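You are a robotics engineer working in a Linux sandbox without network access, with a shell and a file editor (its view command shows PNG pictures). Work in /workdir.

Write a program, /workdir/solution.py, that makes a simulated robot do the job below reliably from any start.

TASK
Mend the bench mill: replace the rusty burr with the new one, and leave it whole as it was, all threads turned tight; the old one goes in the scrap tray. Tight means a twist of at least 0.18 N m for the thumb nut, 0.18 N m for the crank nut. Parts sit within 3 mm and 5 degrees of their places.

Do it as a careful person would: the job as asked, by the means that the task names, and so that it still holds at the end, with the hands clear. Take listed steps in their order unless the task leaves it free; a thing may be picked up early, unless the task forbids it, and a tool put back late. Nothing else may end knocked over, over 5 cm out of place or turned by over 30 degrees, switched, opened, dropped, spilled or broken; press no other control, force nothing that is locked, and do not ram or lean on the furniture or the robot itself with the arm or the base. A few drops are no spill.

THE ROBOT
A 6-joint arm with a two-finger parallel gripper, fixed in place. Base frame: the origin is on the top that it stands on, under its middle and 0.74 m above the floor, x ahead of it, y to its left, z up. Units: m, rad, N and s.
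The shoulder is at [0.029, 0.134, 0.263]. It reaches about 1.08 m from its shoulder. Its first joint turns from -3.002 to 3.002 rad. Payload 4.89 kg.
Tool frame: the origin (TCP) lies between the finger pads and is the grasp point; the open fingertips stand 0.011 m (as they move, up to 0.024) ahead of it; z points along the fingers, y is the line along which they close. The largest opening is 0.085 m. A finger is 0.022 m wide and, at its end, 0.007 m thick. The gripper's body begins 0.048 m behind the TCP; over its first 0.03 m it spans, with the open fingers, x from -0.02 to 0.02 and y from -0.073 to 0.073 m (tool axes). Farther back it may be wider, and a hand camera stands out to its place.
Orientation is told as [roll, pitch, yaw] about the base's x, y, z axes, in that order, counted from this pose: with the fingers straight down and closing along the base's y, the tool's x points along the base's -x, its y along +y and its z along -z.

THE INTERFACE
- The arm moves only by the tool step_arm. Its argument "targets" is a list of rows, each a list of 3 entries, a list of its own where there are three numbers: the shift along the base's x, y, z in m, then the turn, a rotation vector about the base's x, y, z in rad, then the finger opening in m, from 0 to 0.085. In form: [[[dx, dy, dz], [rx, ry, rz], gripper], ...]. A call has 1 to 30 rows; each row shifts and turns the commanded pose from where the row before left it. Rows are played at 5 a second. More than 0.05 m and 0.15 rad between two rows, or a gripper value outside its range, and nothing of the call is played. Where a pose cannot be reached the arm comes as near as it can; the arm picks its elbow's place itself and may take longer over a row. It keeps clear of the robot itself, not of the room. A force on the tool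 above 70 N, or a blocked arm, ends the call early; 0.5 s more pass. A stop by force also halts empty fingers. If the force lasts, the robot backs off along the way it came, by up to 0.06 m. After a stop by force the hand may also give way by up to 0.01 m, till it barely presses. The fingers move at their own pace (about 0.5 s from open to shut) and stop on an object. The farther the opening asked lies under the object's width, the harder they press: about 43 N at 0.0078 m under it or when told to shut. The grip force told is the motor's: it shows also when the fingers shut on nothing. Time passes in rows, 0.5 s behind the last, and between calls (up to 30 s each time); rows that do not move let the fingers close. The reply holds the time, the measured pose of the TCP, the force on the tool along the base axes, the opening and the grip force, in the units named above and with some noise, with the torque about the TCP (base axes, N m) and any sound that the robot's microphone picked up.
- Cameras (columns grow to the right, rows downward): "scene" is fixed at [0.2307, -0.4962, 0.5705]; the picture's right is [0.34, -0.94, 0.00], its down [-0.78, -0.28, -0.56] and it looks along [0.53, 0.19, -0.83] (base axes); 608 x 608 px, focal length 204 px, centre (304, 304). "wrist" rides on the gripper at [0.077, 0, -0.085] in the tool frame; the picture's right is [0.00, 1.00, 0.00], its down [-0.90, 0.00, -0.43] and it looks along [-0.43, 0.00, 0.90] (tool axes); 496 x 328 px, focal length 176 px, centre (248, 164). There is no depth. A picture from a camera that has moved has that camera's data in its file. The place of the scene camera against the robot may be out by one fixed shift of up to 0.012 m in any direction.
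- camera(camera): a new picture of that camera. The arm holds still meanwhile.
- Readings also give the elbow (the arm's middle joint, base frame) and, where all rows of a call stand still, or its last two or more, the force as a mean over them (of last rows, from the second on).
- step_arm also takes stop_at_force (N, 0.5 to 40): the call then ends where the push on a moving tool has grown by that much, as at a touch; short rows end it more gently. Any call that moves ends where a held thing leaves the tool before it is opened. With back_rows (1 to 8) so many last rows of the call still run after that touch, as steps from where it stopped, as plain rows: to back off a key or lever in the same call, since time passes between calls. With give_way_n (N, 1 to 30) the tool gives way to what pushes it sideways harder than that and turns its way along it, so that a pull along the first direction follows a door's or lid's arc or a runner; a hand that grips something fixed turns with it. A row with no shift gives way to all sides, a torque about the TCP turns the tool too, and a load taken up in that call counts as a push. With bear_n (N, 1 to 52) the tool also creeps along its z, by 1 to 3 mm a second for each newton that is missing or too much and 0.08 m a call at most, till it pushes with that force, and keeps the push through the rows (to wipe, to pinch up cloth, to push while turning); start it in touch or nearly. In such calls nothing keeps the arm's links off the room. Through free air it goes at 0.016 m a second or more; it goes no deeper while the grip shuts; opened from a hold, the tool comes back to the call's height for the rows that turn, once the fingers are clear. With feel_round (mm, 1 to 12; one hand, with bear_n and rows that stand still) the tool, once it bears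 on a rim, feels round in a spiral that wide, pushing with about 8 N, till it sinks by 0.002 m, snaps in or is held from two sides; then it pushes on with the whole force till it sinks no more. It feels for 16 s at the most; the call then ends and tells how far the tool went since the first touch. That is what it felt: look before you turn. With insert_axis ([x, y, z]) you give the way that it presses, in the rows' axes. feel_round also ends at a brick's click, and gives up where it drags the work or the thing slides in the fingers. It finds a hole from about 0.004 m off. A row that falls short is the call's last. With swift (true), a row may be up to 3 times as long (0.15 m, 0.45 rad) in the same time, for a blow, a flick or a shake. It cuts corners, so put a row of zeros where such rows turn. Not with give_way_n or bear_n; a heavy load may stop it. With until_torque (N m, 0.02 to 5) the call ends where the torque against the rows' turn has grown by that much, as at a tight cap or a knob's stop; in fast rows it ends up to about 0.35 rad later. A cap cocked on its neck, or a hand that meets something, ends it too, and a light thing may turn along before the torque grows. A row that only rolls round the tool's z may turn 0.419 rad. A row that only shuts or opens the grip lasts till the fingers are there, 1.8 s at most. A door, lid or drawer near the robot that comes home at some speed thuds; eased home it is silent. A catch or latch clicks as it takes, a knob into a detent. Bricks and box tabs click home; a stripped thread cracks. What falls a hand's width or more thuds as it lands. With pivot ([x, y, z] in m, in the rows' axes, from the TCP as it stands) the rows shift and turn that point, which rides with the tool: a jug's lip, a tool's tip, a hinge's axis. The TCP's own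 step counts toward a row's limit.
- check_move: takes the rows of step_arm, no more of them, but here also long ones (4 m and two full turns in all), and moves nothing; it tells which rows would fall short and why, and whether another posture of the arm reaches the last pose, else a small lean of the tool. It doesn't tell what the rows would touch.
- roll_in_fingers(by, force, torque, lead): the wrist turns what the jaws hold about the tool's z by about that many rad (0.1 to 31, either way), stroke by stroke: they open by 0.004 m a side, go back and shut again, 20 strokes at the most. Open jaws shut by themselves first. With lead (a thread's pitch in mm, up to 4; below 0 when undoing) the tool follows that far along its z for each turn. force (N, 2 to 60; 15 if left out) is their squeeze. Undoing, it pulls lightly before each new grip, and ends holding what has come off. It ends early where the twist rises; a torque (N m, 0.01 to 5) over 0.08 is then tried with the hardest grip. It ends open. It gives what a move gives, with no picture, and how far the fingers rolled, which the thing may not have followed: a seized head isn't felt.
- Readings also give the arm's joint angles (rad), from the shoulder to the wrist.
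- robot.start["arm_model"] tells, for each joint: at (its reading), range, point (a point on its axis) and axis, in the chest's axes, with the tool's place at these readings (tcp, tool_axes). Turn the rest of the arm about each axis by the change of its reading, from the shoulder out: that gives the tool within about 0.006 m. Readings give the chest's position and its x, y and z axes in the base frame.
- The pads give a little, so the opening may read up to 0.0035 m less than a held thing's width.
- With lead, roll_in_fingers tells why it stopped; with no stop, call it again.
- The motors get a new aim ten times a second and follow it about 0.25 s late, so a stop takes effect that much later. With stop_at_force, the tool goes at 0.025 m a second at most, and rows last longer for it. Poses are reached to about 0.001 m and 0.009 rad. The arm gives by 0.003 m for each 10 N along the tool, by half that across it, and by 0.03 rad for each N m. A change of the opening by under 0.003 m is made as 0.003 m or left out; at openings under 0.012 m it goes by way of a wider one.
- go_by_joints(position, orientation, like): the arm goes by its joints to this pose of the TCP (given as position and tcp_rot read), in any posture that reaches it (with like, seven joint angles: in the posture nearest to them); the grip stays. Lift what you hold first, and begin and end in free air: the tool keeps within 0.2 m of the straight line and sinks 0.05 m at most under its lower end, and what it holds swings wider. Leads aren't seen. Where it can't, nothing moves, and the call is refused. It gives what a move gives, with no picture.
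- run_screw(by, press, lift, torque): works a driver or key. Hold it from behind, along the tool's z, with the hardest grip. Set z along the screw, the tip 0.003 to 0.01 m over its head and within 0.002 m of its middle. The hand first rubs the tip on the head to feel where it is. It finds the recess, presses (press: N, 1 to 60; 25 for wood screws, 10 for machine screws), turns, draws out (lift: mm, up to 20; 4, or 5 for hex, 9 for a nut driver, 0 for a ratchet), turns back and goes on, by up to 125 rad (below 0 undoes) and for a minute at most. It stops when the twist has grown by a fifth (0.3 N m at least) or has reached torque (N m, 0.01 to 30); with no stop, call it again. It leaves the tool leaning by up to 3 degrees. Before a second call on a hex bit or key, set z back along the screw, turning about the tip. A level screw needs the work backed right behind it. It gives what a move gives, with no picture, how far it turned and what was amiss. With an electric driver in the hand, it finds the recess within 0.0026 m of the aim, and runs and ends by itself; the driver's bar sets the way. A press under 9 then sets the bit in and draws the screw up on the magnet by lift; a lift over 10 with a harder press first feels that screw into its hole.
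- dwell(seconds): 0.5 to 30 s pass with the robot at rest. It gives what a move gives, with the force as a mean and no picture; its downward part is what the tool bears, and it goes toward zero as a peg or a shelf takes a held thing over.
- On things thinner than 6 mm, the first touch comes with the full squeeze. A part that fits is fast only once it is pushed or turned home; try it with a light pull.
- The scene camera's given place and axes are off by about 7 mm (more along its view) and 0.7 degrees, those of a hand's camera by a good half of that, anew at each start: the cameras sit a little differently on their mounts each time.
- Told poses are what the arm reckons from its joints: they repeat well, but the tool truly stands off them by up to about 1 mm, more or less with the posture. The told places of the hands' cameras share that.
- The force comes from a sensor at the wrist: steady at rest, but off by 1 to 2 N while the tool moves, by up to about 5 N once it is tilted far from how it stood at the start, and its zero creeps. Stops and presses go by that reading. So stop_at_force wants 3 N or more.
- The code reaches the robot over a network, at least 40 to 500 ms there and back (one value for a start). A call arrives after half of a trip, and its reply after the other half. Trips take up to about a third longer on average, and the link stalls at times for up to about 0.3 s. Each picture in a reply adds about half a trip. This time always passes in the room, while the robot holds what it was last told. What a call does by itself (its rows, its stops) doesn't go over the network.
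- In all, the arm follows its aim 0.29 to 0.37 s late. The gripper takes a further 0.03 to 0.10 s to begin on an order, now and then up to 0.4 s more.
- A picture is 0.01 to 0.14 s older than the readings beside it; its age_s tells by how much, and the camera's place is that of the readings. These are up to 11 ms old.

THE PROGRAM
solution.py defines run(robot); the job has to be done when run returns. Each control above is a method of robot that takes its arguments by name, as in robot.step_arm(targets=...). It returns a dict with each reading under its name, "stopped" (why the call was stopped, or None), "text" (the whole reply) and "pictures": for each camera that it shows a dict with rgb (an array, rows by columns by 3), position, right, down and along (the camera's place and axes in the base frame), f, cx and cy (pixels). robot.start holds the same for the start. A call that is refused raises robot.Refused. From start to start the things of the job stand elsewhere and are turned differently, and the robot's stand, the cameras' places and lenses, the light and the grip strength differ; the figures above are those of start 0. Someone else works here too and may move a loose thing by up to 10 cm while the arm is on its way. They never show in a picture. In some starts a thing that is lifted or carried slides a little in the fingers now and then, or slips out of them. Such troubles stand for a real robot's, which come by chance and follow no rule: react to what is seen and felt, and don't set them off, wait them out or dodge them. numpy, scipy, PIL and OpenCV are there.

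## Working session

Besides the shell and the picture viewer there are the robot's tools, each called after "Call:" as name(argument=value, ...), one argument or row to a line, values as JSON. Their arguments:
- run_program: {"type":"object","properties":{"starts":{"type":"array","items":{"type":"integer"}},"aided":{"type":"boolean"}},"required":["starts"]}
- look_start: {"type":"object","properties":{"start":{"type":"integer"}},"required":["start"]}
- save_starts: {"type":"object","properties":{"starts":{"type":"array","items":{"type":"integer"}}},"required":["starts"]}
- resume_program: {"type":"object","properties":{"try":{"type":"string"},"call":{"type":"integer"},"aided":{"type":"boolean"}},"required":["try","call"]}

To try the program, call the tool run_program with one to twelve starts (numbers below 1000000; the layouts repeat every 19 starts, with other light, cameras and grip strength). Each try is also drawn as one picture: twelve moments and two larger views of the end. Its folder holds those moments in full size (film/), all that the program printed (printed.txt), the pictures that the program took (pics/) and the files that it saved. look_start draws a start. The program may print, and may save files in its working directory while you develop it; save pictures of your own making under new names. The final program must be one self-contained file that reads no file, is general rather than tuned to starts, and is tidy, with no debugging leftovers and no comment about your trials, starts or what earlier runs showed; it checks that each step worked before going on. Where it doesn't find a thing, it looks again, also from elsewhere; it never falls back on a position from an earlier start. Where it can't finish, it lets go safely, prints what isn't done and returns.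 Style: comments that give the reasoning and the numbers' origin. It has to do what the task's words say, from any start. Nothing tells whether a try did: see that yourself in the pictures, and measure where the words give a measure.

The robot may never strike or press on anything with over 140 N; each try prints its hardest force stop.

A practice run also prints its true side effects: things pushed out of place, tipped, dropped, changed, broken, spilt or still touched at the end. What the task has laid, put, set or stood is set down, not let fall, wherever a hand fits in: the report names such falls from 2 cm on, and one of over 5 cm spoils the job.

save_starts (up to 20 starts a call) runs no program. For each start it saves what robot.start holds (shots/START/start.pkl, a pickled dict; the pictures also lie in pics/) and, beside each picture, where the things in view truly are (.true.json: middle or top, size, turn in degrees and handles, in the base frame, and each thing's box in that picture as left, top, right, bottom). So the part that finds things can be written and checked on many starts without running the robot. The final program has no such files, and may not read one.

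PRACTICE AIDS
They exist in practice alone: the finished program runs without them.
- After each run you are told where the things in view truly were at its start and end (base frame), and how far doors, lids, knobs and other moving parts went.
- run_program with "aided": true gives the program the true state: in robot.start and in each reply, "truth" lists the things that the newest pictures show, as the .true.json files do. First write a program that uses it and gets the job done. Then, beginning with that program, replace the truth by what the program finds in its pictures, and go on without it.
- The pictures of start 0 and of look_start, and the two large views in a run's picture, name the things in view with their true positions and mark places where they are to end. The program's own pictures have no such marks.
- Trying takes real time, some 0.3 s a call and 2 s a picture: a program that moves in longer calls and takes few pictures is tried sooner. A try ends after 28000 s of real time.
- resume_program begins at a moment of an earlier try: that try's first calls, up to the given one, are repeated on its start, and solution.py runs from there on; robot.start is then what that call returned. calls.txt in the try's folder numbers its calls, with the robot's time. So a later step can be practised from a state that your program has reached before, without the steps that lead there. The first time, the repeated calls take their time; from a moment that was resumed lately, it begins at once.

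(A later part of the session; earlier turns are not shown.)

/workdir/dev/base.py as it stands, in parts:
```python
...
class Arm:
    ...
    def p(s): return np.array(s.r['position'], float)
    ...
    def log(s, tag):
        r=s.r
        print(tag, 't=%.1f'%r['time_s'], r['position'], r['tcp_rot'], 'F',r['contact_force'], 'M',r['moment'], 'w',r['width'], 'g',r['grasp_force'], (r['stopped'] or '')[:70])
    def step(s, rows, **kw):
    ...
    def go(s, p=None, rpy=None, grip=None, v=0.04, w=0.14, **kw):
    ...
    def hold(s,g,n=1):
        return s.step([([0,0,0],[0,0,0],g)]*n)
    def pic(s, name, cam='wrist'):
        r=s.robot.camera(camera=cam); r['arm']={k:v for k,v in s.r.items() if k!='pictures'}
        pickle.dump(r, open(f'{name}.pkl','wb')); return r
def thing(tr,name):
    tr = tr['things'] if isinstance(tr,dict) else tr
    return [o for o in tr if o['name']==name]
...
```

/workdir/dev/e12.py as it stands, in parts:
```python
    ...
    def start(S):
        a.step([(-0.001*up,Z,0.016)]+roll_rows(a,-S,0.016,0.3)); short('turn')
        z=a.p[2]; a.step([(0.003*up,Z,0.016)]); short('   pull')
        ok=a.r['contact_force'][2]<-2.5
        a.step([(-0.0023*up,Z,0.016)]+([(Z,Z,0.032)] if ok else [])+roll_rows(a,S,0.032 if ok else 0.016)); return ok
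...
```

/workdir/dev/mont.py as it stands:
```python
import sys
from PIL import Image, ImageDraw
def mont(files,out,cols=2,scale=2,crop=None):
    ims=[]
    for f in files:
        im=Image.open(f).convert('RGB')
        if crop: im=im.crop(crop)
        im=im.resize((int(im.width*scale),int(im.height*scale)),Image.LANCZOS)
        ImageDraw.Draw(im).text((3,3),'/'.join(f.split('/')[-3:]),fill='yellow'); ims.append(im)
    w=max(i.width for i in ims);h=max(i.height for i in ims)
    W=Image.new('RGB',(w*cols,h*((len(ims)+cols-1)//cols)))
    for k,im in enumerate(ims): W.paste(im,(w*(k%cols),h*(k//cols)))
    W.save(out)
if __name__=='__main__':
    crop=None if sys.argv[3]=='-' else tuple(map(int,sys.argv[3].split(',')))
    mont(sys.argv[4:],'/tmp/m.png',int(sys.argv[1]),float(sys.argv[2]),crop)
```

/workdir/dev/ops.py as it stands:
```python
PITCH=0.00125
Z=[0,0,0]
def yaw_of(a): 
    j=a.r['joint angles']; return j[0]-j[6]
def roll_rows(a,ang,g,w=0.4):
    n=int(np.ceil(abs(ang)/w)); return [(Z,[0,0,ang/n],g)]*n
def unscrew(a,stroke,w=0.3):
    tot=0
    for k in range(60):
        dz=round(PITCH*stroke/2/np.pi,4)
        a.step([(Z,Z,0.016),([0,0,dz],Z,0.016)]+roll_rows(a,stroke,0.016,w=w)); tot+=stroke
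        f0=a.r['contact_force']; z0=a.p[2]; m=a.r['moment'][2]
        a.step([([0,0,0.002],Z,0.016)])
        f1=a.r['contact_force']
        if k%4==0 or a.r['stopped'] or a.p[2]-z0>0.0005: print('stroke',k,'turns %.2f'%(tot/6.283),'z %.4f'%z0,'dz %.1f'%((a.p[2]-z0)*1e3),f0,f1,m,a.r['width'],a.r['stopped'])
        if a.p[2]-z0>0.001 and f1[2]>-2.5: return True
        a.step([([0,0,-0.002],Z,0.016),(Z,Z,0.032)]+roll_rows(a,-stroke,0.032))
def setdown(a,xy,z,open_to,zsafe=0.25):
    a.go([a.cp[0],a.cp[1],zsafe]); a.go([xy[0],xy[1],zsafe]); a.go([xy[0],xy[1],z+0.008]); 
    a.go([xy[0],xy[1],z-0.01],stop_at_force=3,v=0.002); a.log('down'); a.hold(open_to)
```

View /tmp/m1.png

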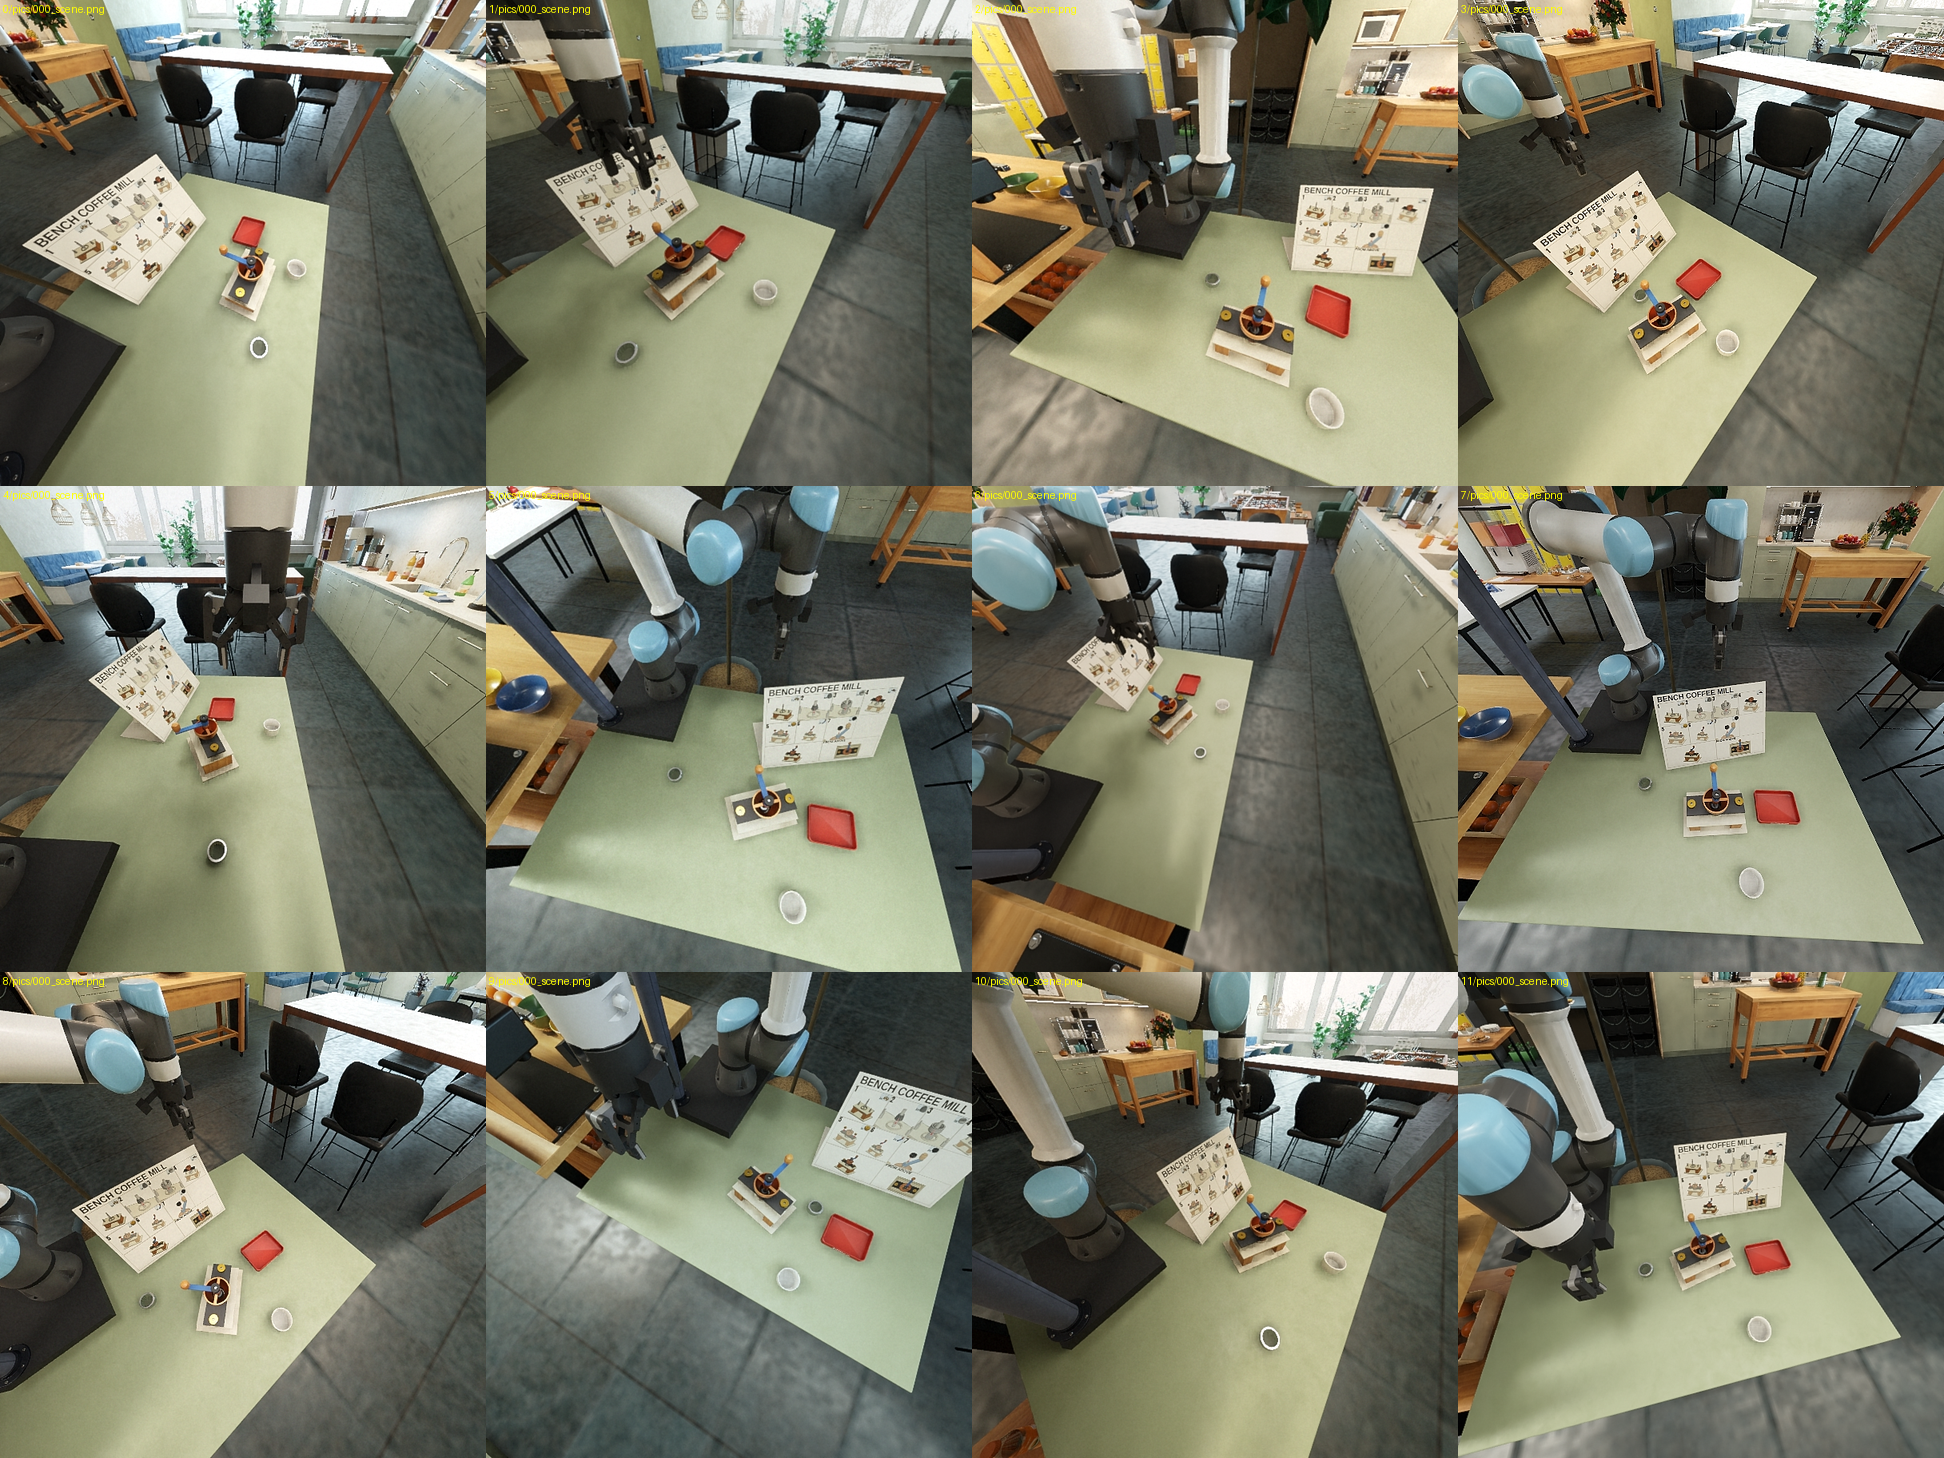

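View /tmp/m.png

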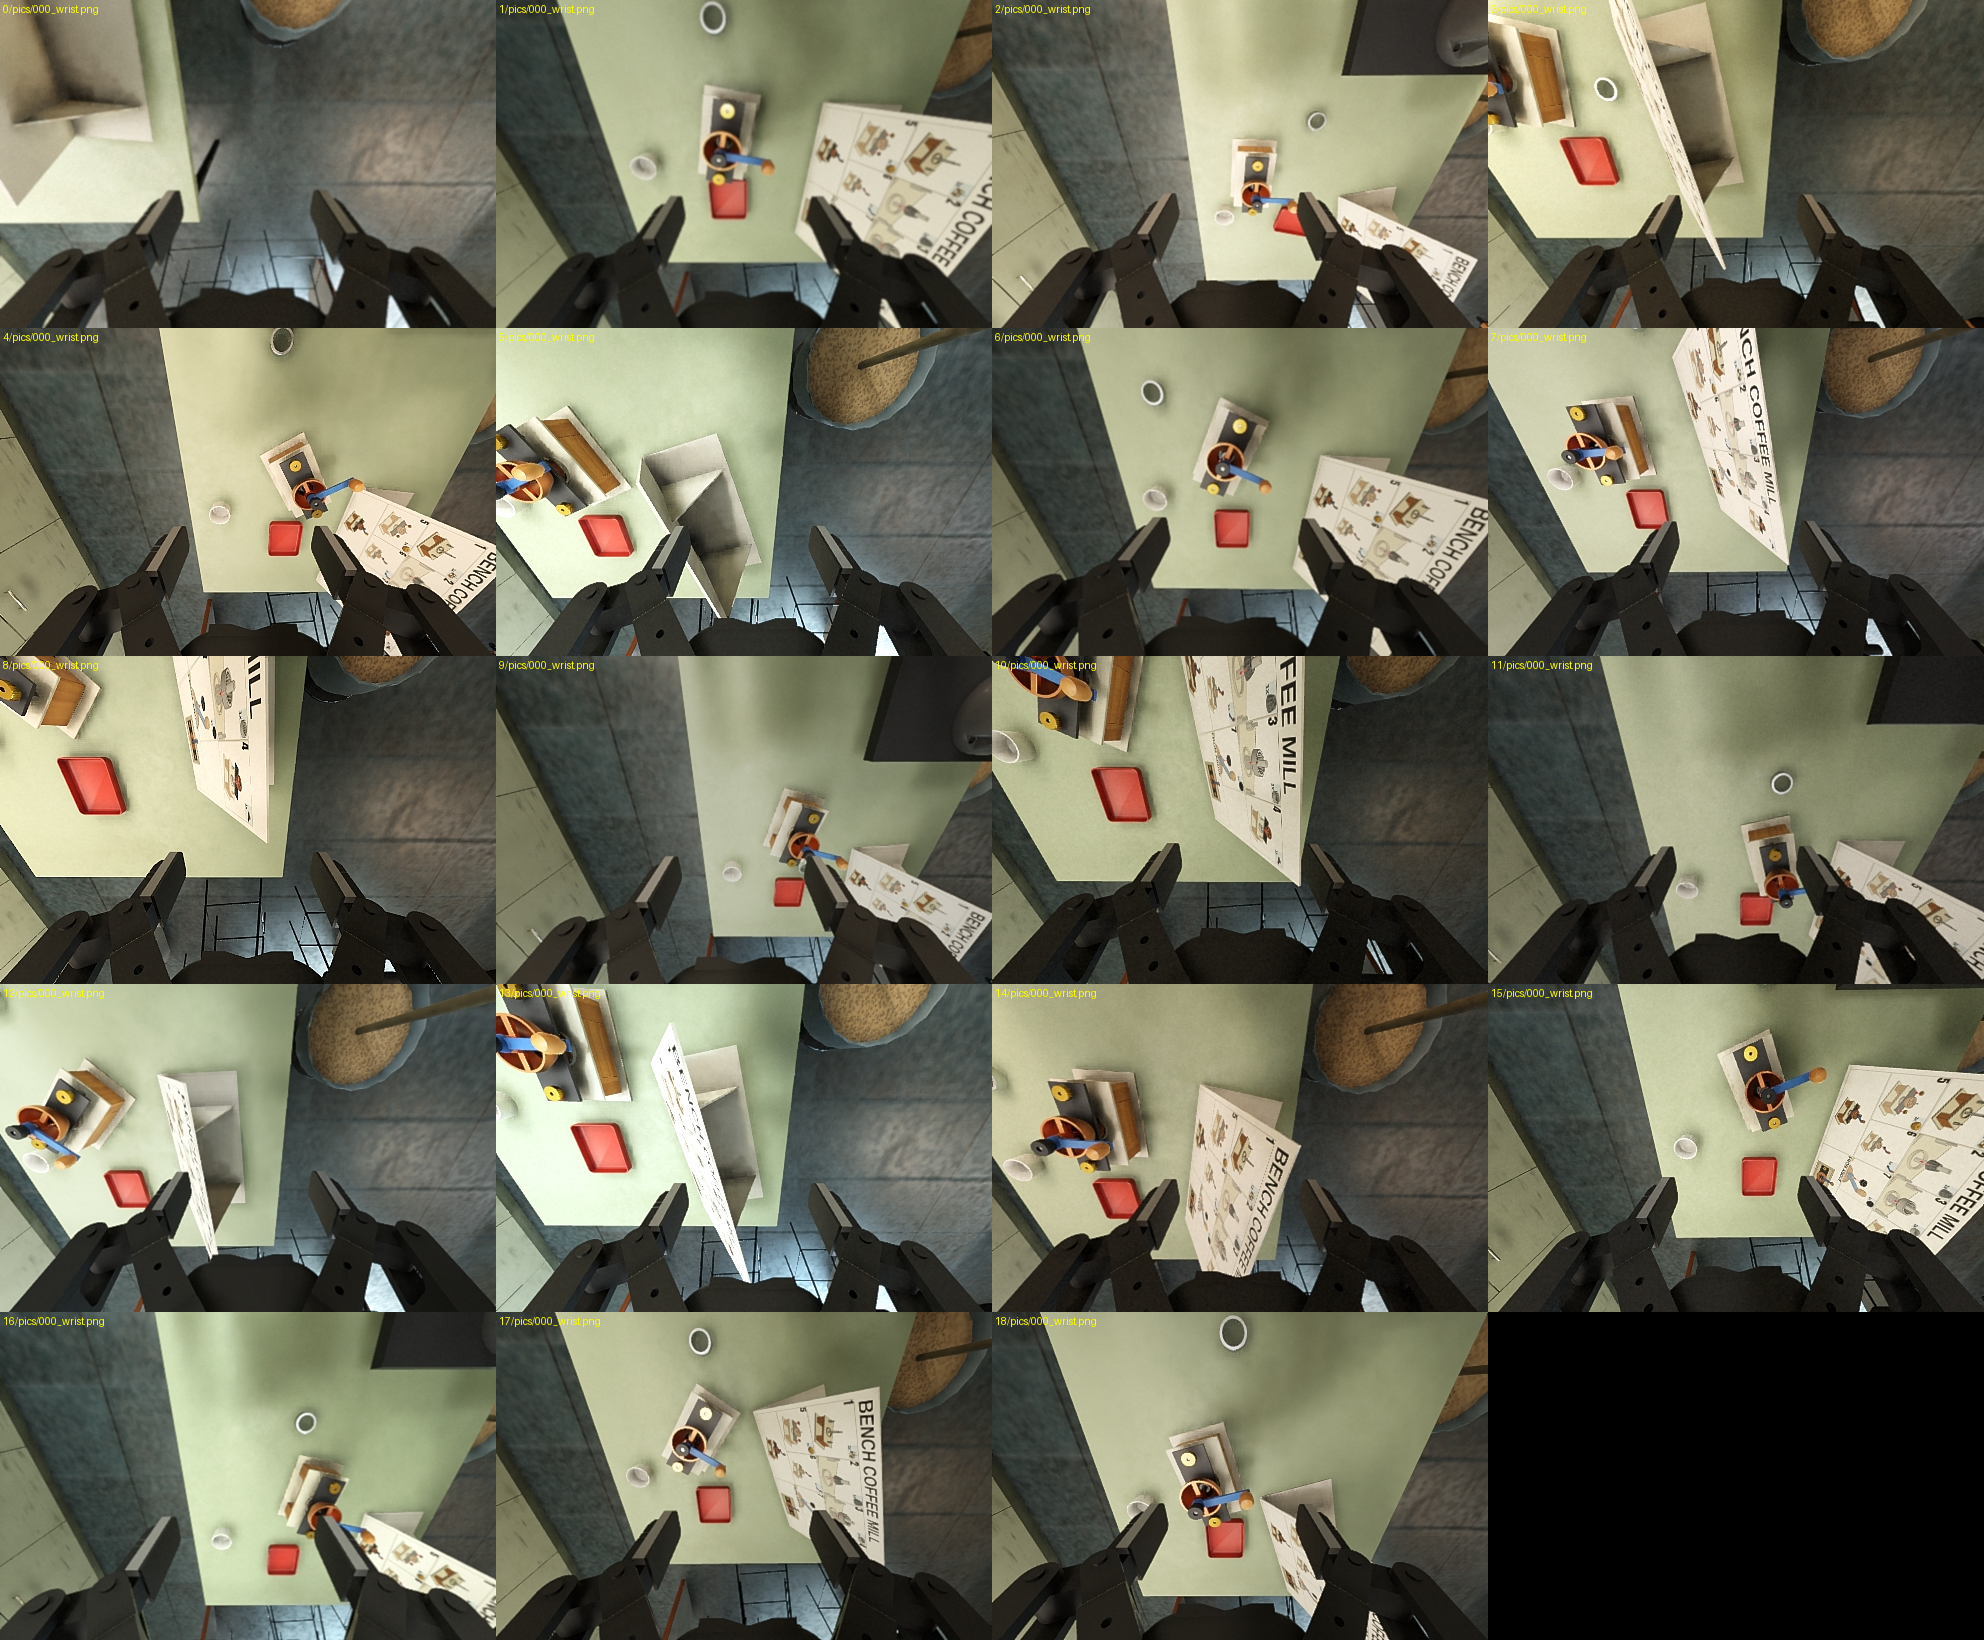

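```bash
cd /workdir; python3 dev/mont.py 3 1.3 - runs/002_start8/pics/0{03,06,09,13,19,24,26,31,36}_wrist.png
```

```text
(no output)
```

View /tmp/m.png

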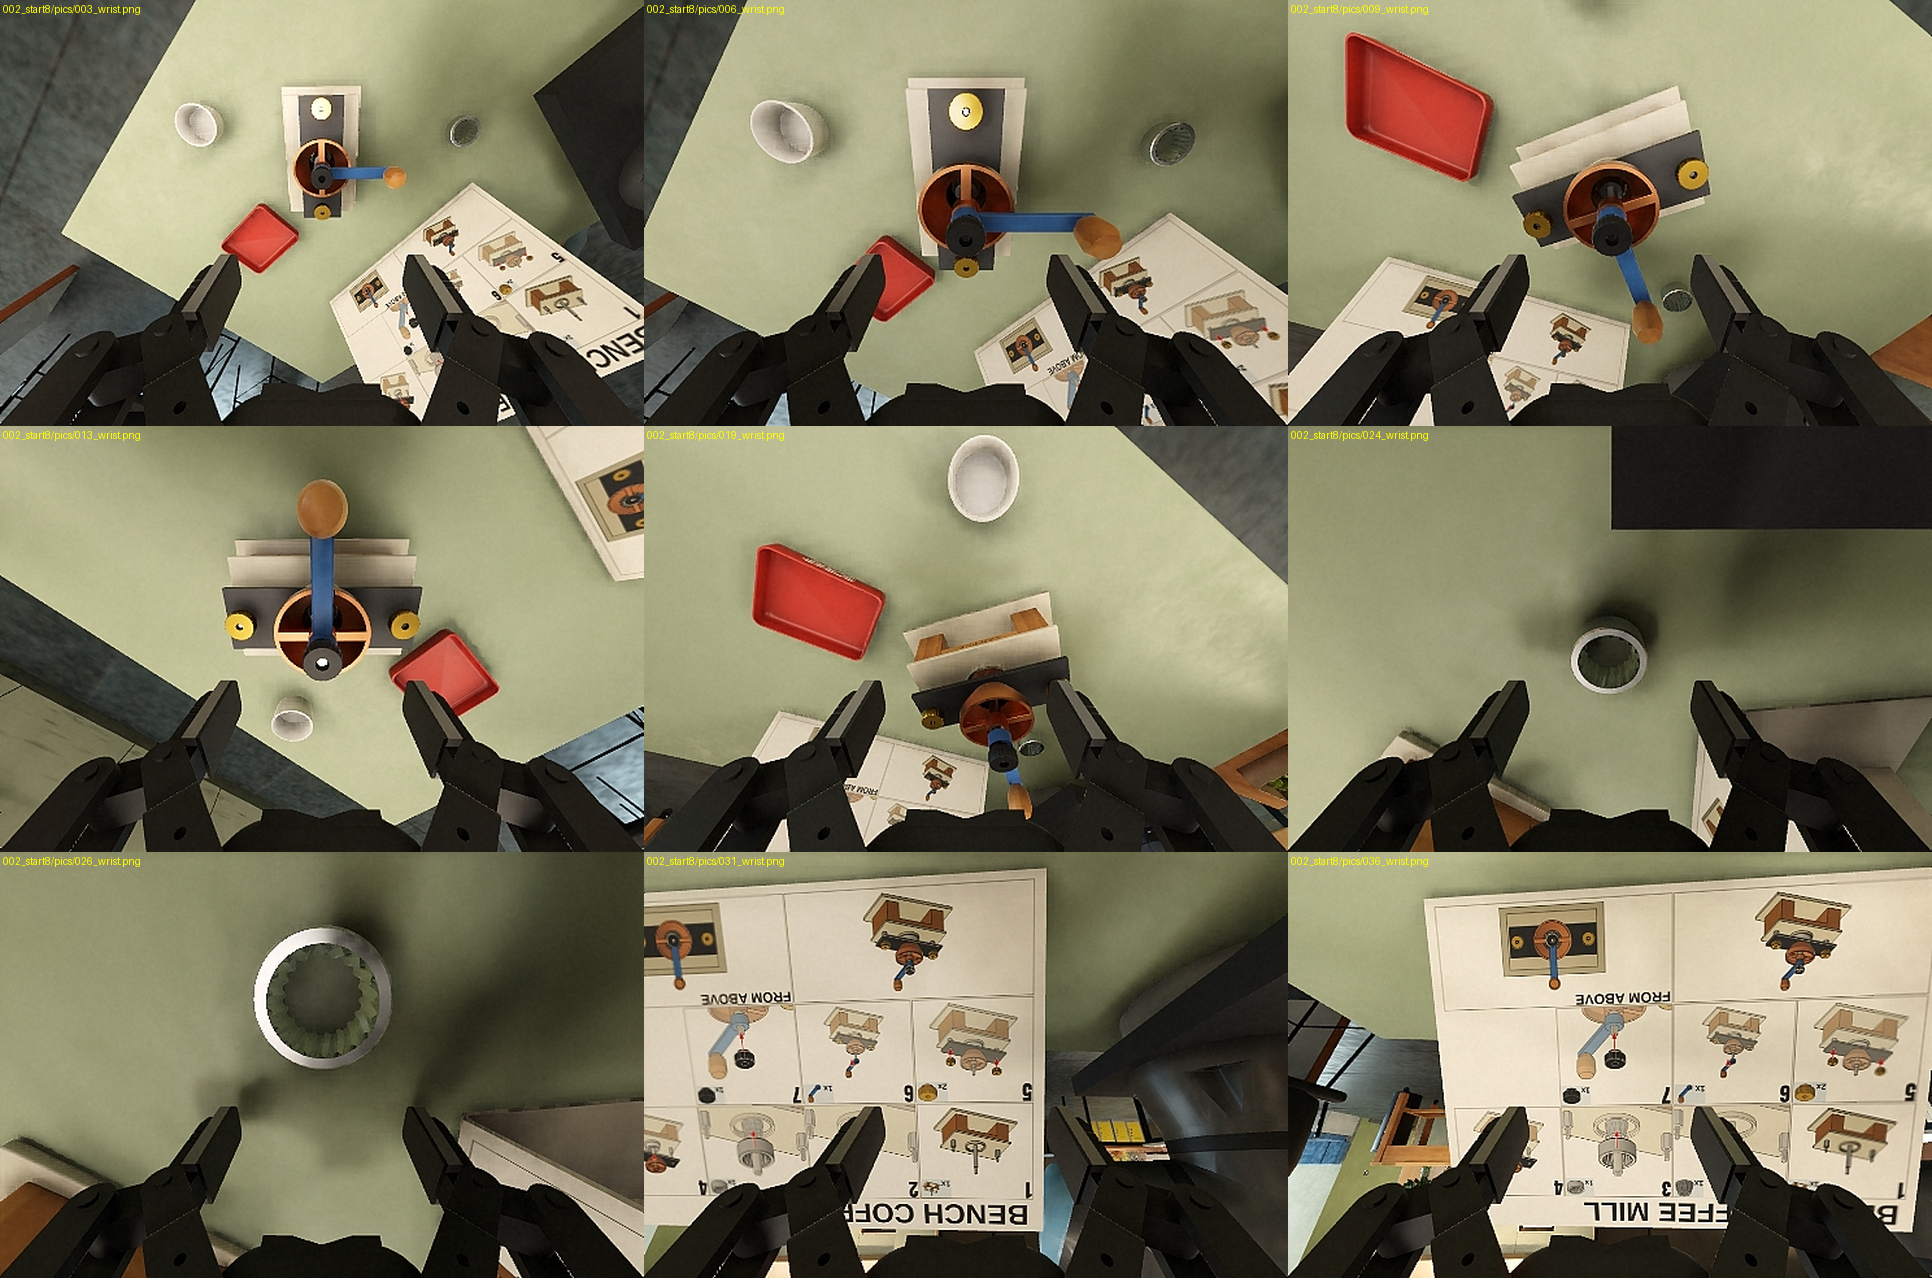

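```bash
cd /workdir; cat > /tmp/a.py <<'E'
import pickle,json,numpy as np
np.set_printoptions(precision=3,suppress=True,linewidth=200)
for i in range(19):
    s=pickle.load(open(f'shots/{i}/start.pkl','rb')); p=s['pictures']['scene']
    P=np.array(p['position']);a=np.array(p['along']); aim=P-a*P[2]/a[2]
    T={}
    for c in ('scene','wrist'):
        for o in json.load(open(f'shots/{i}/pics/000_{c}.true.json'))['things']: T.setdefault(o['name'],o)
    w=s['pictures']['wrist']
    print(i,'aim',aim[:2],'mill',T['bench mill']['centre'][:2],T['bench mill']['yaw'],T['bench mill']['size'],'burr',T.get('burr',{}).get('centre'),T.get('burr',{}).get('tilt'),T.get('burr',{}).get('size'),'tray',T['burr scrap']['top'],T['burr scrap']['yaw'],T['burr scrap']['size'],'f',w['f'],np.array(w['position'])-s['position'],np.array(w['along']))
print(s['arm_model']); print(w.keys())
E
python3 /tmp/a.py; cat runs/002_start8/pics/003_wrist.json; tail -40 runs/013_start1/printed.txt
```

```text
0 aim [ 0.596 -0.366] mill [0.435, -0.452] -5.0 [0.208, 0.132, 0.178] burr [0.264, -0.538, 0.011] 0 [0.05, 0.05, 0.022] tray [0.652, -0.38, 0.004] 0.0 [0.134, 0.104] f 175.5 [-0.077 -0.001  0.085] [ 0.431  0.001 -0.902]
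1 aim [ 0.735 -0.329] mill [0.501, -0.326] -10.0 [0.208, 0.132, 0.178] burr [0.271, -0.344, 0.011] 0 [0.05, 0.05, 0.022] tray [0.702, -0.33, 0.004] 0.0 [0.134, 0.104] f 175.5 [-0.078  0.     0.085] [ 0.429  0.001 -0.903]
2 aim [ 0.218 -0.001] mill [0.419, -0.402] -3.0 [0.208, 0.132, 0.178] burr [0.261, -0.229, 0.011] 0 [0.05, 0.05, 0.022] tray [0.631, -0.239, 0.004] 76.0 [0.134, 0.104] f 175.5 [-0.077  0.001  0.085] [ 0.433 -0.003 -0.902]
3 aim [ 0.915 -0.207] mill [0.543, -0.387] -12.0 [0.208, 0.132, 0.178] burr [0.568, -0.227, 0.011] 0 [0.05, 0.05, 0.022] tray [0.752, -0.33, 0.004] 0.0 [0.134, 0.104] f 175.5 [-0.078 -0.     0.085] [ 0.427 -0.002 -0.904]
4 aim [ 0.608 -0.472] mill [0.468, -0.367] 29.0 [0.208, 0.132, 0.178] burr [0.159, -0.434, 0.011] 0 [0.05, 0.05, 0.022] tray [0.702, -0.38, 0.004] 0.0 [0.134, 0.104] f 175.5 [-0.078 -0.     0.085] [ 0.43  -0.001 -0.903]
5 aim [ 0.321 -0.083] mill [0.481, -0.373] 24.0 [0.208, 0.132, 0.178] burr [0.175, -0.312, 0.011] 0 [0.05, 0.05, 0.022] tray [0.702, -0.38, 0.004] 0.0 [0.134, 0.104] f 175.5 [-0.076  0.     0.085] [ 0.43  -0.    -0.903]
6 aim [ 0.522 -0.538] mill [0.498, -0.336] -24.0 [0.208, 0.132, 0.178] burr [0.371, -0.507, 0.011] 0 [0.05, 0.05, 0.022] tray [0.752, -0.33, 0.004] 0.0 [0.134, 0.104] f 175.5 [-0.078  0.     0.085] [ 0.431  0.001 -0.902]
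7 aim [ 0.376 -0.005] mill [0.436, -0.41] 5.0 [0.208, 0.132, 0.178] burr [0.178, -0.312, 0.011] 0 [0.05, 0.05, 0.022] tray [0.652, -0.38, 0.004] 0.0 [0.134, 0.104] f 175.5 [-0.076 -0.001  0.085] [ 0.431  0.001 -0.902]
8 aim [ 0.691 -0.146] mill [0.426, -0.368] 45.0 [0.208, 0.132, 0.178] burr [0.228, -0.217, 0.011] 0 [0.05, 0.05, 0.022] tray [0.652, -0.33, 0.004] 0.0 [0.134, 0.104] f 175.5 [-0.076 -0.001  0.085] [ 0.43   0.001 -0.903]
9 aim [ 0.28  -0.429] mill [0.352, -0.348] -15.0 [0.208, 0.132, 0.178] burr [0.523, -0.284, 0.011] 0 [0.05, 0.05, 0.022] tray [0.652, -0.33, 0.004] 0.0 [0.134, 0.104] f 175.5 [-0.076  0.001  0.085] [ 0.431 -0.001 -0.902]
10 aim [ 0.457 -0.144] mill [0.427, -0.364] -25.0 [0.208, 0.132, 0.178] burr [0.212, -0.544, 0.011] 0 [0.05, 0.05, 0.022] tray [0.652, -0.38, 0.004] 0.0 [0.134, 0.104] f 175.5 [-0.076  0.     0.085] [ 0.43  -0.001 -0.903]
11 aim [ 0.508 -0.121] mill [0.468, -0.348] 13.0 [0.208, 0.132, 0.178] burr [0.268, -0.341, 0.011] 0 [0.05, 0.05, 0.022] tray [0.702, -0.38, 0.004] 0.0 [0.134, 0.104] f 175.5 [-0.076 -0.001  0.085] [ 0.429 -0.001 -0.903]
12 aim [ 0.663 -0.08 ] mill [0.491, -0.35] -46.0 [0.208, 0.132, 0.178] burr [0.258, -0.474, 0.011] 0 [0.05, 0.05, 0.022] tray [0.752, -0.33, 0.004] 0.0 [0.134, 0.104] f 175.5 [-0.076  0.001  0.085] [ 0.43   0.    -0.903]
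13 aim [ 0.666 -0.129] mill [0.423, -0.287] -2.0 [0.208, 0.132, 0.178] burr [0.307, -0.491, 0.011] 0 [0.05, 0.05, 0.022] tray [0.652, -0.33, 0.004] 0.0 [0.134, 0.104] f 175.5 [-0.076  0.001  0.085] [ 0.43  -0.    -0.903]
14 aim [ 0.536 -0.19 ] mill [0.505, -0.275] -4.0 [0.208, 0.132, 0.178] burr [0.418, -0.522, 0.011] 0 [0.05, 0.05, 0.022] tray [0.752, -0.33, 0.004] 0.0 [0.134, 0.104] f 175.5 [-0.077 -0.001  0.085] [ 0.43   0.002 -0.903]
15 aim [0.274 0.074] mill [0.321, -0.345] 22.0 [0.208, 0.132, 0.178] burr [0.102, -0.339, 0.011] 0 [0.05, 0.05, 0.022] tray [0.602, -0.33, 0.004] 0.0 [0.134, 0.104] f 175.5 [-0.077 -0.001  0.085] [ 0.432 -0.001 -0.902]
16 aim [ 0.599 -0.38 ] mill [0.462, -0.275] -13.0 [0.208, 0.132, 0.178] burr [0.26, -0.313, 0.011] 0 [0.05, 0.05, 0.022] tray [0.752, -0.33, 0.004] 0.0 [0.134, 0.104] f 175.5 [-0.077 -0.001  0.085] [ 0.43  -0.001 -0.903]
17 aim [ 0.754 -0.325] mill [0.41, -0.4] -33.0 [0.208, 0.132, 0.178] burr [0.205, -0.38, 0.011] 0 [0.05, 0.05, 0.022] tray [0.652, -0.38, 0.004] 0.0 [0.134, 0.104] f 175.5 [-0.076  0.     0.085] [ 0.431 -0.001 -0.902]
18 aim [ 0.54  -0.397] mill [0.532, -0.411] 16.0 [0.208, 0.132, 0.178] burr [0.261, -0.354, 0.011] 0 [0.05, 0.05, 0.022] tray [0.752, -0.38, 0.004] 0.0 [0.134, 0.104] f 175.5 [-0.077  0.001  0.085] [ 0.43  -0.001 -0.903]
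{'at': [-1.02206, 0.03665, 0.0, 1.83923, 1.87501, 1.57115, -1.02259], 'range': [[-2.96706, 2.96706], [-1.65806, 1.95477], [0.0, 0.0], [0.03491, 2.86234], [-1.15192, 4.76475], [-2.96706, 2.96706], [-3.05433, 3.05433]], 'point': [[0.06, 0.0, 0.0], [0.1777, 0.072, 0.0], [0.1777, 0.072, 0.0], [0.0741, -0.0096, 0.4247], [0.2691, -0.3286, 0.307], [0.3775, -0.2624, 0.307], [0.4296, -0.3477, 0.2069]], 'axis': [[0.0, 0.0, 1.0], [0.8532, 0.5216, 0.0], [0.0, 0.0, 0.0], [0.8532, 0.5216, 0.0], [-0.8532, -0.5216, 0.0], [-0.5216, 0.8532, 0.0009], [-0.0008, 0.0005, -1.0]], 'slides': [False, False, False, False, False, False, False], 'tcp': [0.4294, -0.3476, 0.0649], 'tool_axes': [[-1.0, -0.0006, 0.0008], [-0.0006, 1.0, 0.0005], [-0.0008, 0.0005, -1.0]]}
dict_keys(['position', 'right', 'down', 'along', 'f', 'cx', 'cy', 'age_s', 'rgb'])
{"position": [0.3724, -0.4228, 0.4349], "right": [-0.7031, 0.7111, 0.0039], "down": [0.6439, 0.6344, 0.4277], "along": [0.3016, 0.3032, -0.9039], "f": 175.5, "cx": 248.0, "cy": 164.0, "age_s": 0.038}far   0.6   0.3  -0.3 |   2  -3  -3
from [0.   0.   0.01]   0.5   0.5   0.0 |   0  -1  -2 [-1.002, 0.133, 0.0, 1.864, 1.998, 1.569, 0.002]
from [0.   0.   0.01]   0.4   0.7   0.0 |   0  -1  -2 [-1.0, 0.133, 0.0, 1.864, 1.998, 1.569, 0.002]
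from [ 0.    0.   -0.01]   0.4   0.8  -0.1 |  -1  -2  -2 [-1.0, 0.133, 0.0, 1.866, 1.998, 1.569, 0.002]
from [0.01 0.   0.  ]   0.1   0.7  -0.1 |  -0  -4  -2 [-1.002, 0.133, 0.0, 1.866, 1.998, 1.567, 0.002]
from [0.01 0.   0.  ]   0.1   0.6  -0.1 |  -0  -4  -2 [-1.002, 0.133, 0.0, 1.866, 1.998, 1.567, 0.002]
from [-0.01  0.    0.  ]  -0.5  -0.2   0.2 |   0  -1  -2 [-1.002, 0.133, 0.0, 1.864, 1.997, 1.569, 0.0]
from [0.   0.01 0.  ]   0.0   0.1   0.0 |   2  -3  -2 [-1.002, 0.133, 0.0, 1.864, 1.998, 1.567, 0.0]
from [ 0.   -0.01  0.  ]  -0.2  -0.0   0.4 |  -1  -2  -2 [-1.002, 0.133, 0.0, 1.864, 1.998, 1.569, 0.002]
x 0  -0.4   0.1   0.2 |   0  -1  -2 [0.4498, -0.3599, 0.2802]
x 1  -0.7   0.3   0.3 |   0  -1  -2 [0.4497, -0.3597, 0.2803]
x 2  -0.8   0.5   0.0 |   0  -1  -2 [0.4498, -0.3595, 0.28]
x 3   0.1   0.5   0.1 |   0  -1  -2 [0.4509, -0.3595, 0.2801]
x 4  -0.2   0.7  -0.1 |   0  -1  -2 [0.4508, -0.3593, 0.2799]
x 5   0.0  -0.0   0.5 |   0  -1  -2 [0.4512, -0.36, 0.2805]
x 6  -0.2   0.3   0.4 |   0  -1  -2 [0.4512, -0.3597, 0.2804]
x 7  -0.3   0.1   0.1 |   0  -1  -2 [0.4513, -0.3599, 0.2801]
x 8  -0.5   0.2   0.4 |   0  -1  -2 [0.4513, -0.3598, 0.2804]
x 9  -0.7   0.2  -0.2 |   0  -1  -2 [0.4513, -0.3598, 0.2798]
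z 0  -0.6   0.5  -0.2 |   0  -1  -2
z 1  -0.2  -0.5   0.1 |   0  -1  -2
z 2  -0.4  -0.1  -0.2 |   0  -1  -2
z 3  -0.2  -0.1   0.0 |   0  -1  -2
z 4  -0.3  -0.2  -0.3 |   0  -1  -2
z 5  -0.1  -0.1  -0.1 |   0  -1  -2
z 6  -0.3   0.1  -0.1 |   0  -1  -2
z 7  -0.4   0.1   0.1 |   0  -1  -2
zs 0  -0.1   0.1   0.2 |   0  -1  -2
zs 1  -0.3   0.2   0.2 |   0  -1  -2
zs 2  -0.1  -0.1   0.3 |   0  -1  -2
zs 3   0.0  -0.0   0.3 |   0  -1  -2
still 0   0.0  -0.0   0.4 |   0  -1  -2
still 1   0.0  -0.0   0.4 |   0  -1  -2
still 2   0.0  -0.0   0.4 |   0  -1  -2
```

```bash
cd /workdir; cat > dev/e13.py <<'E'
def run(robot):
    a=Arm(robot); a.grip=0.085
    def shot(n):
        a.hold(0.085); return a.pic(n)
    def goyaw(p,y):
        y0=yaw_of(a); d=np.array(p)-a.cp; n=int(max(1,np.ceil(np.linalg.norm(d)/0.045),np.ceil(abs(y-y0)/0.14)))
        if abs(y-y0)>0.3 and np.linalg.norm(d)<0.02:
            a.step(roll_rows(a,y-y0,0.085)); return
        for k in range(0,n,30): a.step([(d/n,[0,0,(y-y0)/n],0.085)]*min(30,n-k))
    a.go([a.cp[0],a.cp[1],0.45])
    goyaw([0.42,-0.28,0.45],-np.pi/2); t=shot('v1')['truth']
    m=thing(t,'bench mill')[0]; c=np.array(m['centre'][:2]); psi=np.radians(m['yaw'])
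    rad=c-[0.06,0]; rad/=np.linalg.norm(rad); tan=np.array([-rad[1],rad[0]])
    goyaw([*(c+0.3*tan),0.45],-np.pi/2); shot('v2')
    goyaw([*c,0.42],psi-np.pi); shot('v3')
    for k in range(4):
        goyaw([*c,0.26],psi-np.pi+k*np.pi/2-(0.6 if psi-np.pi+k*np.pi/2>1.75 else 0)); shot('c%d'%k); a.log('c')
E
cat dev/base.py dev/ops.py dev/e13.py > solution.py
```

```text
(no output)
```

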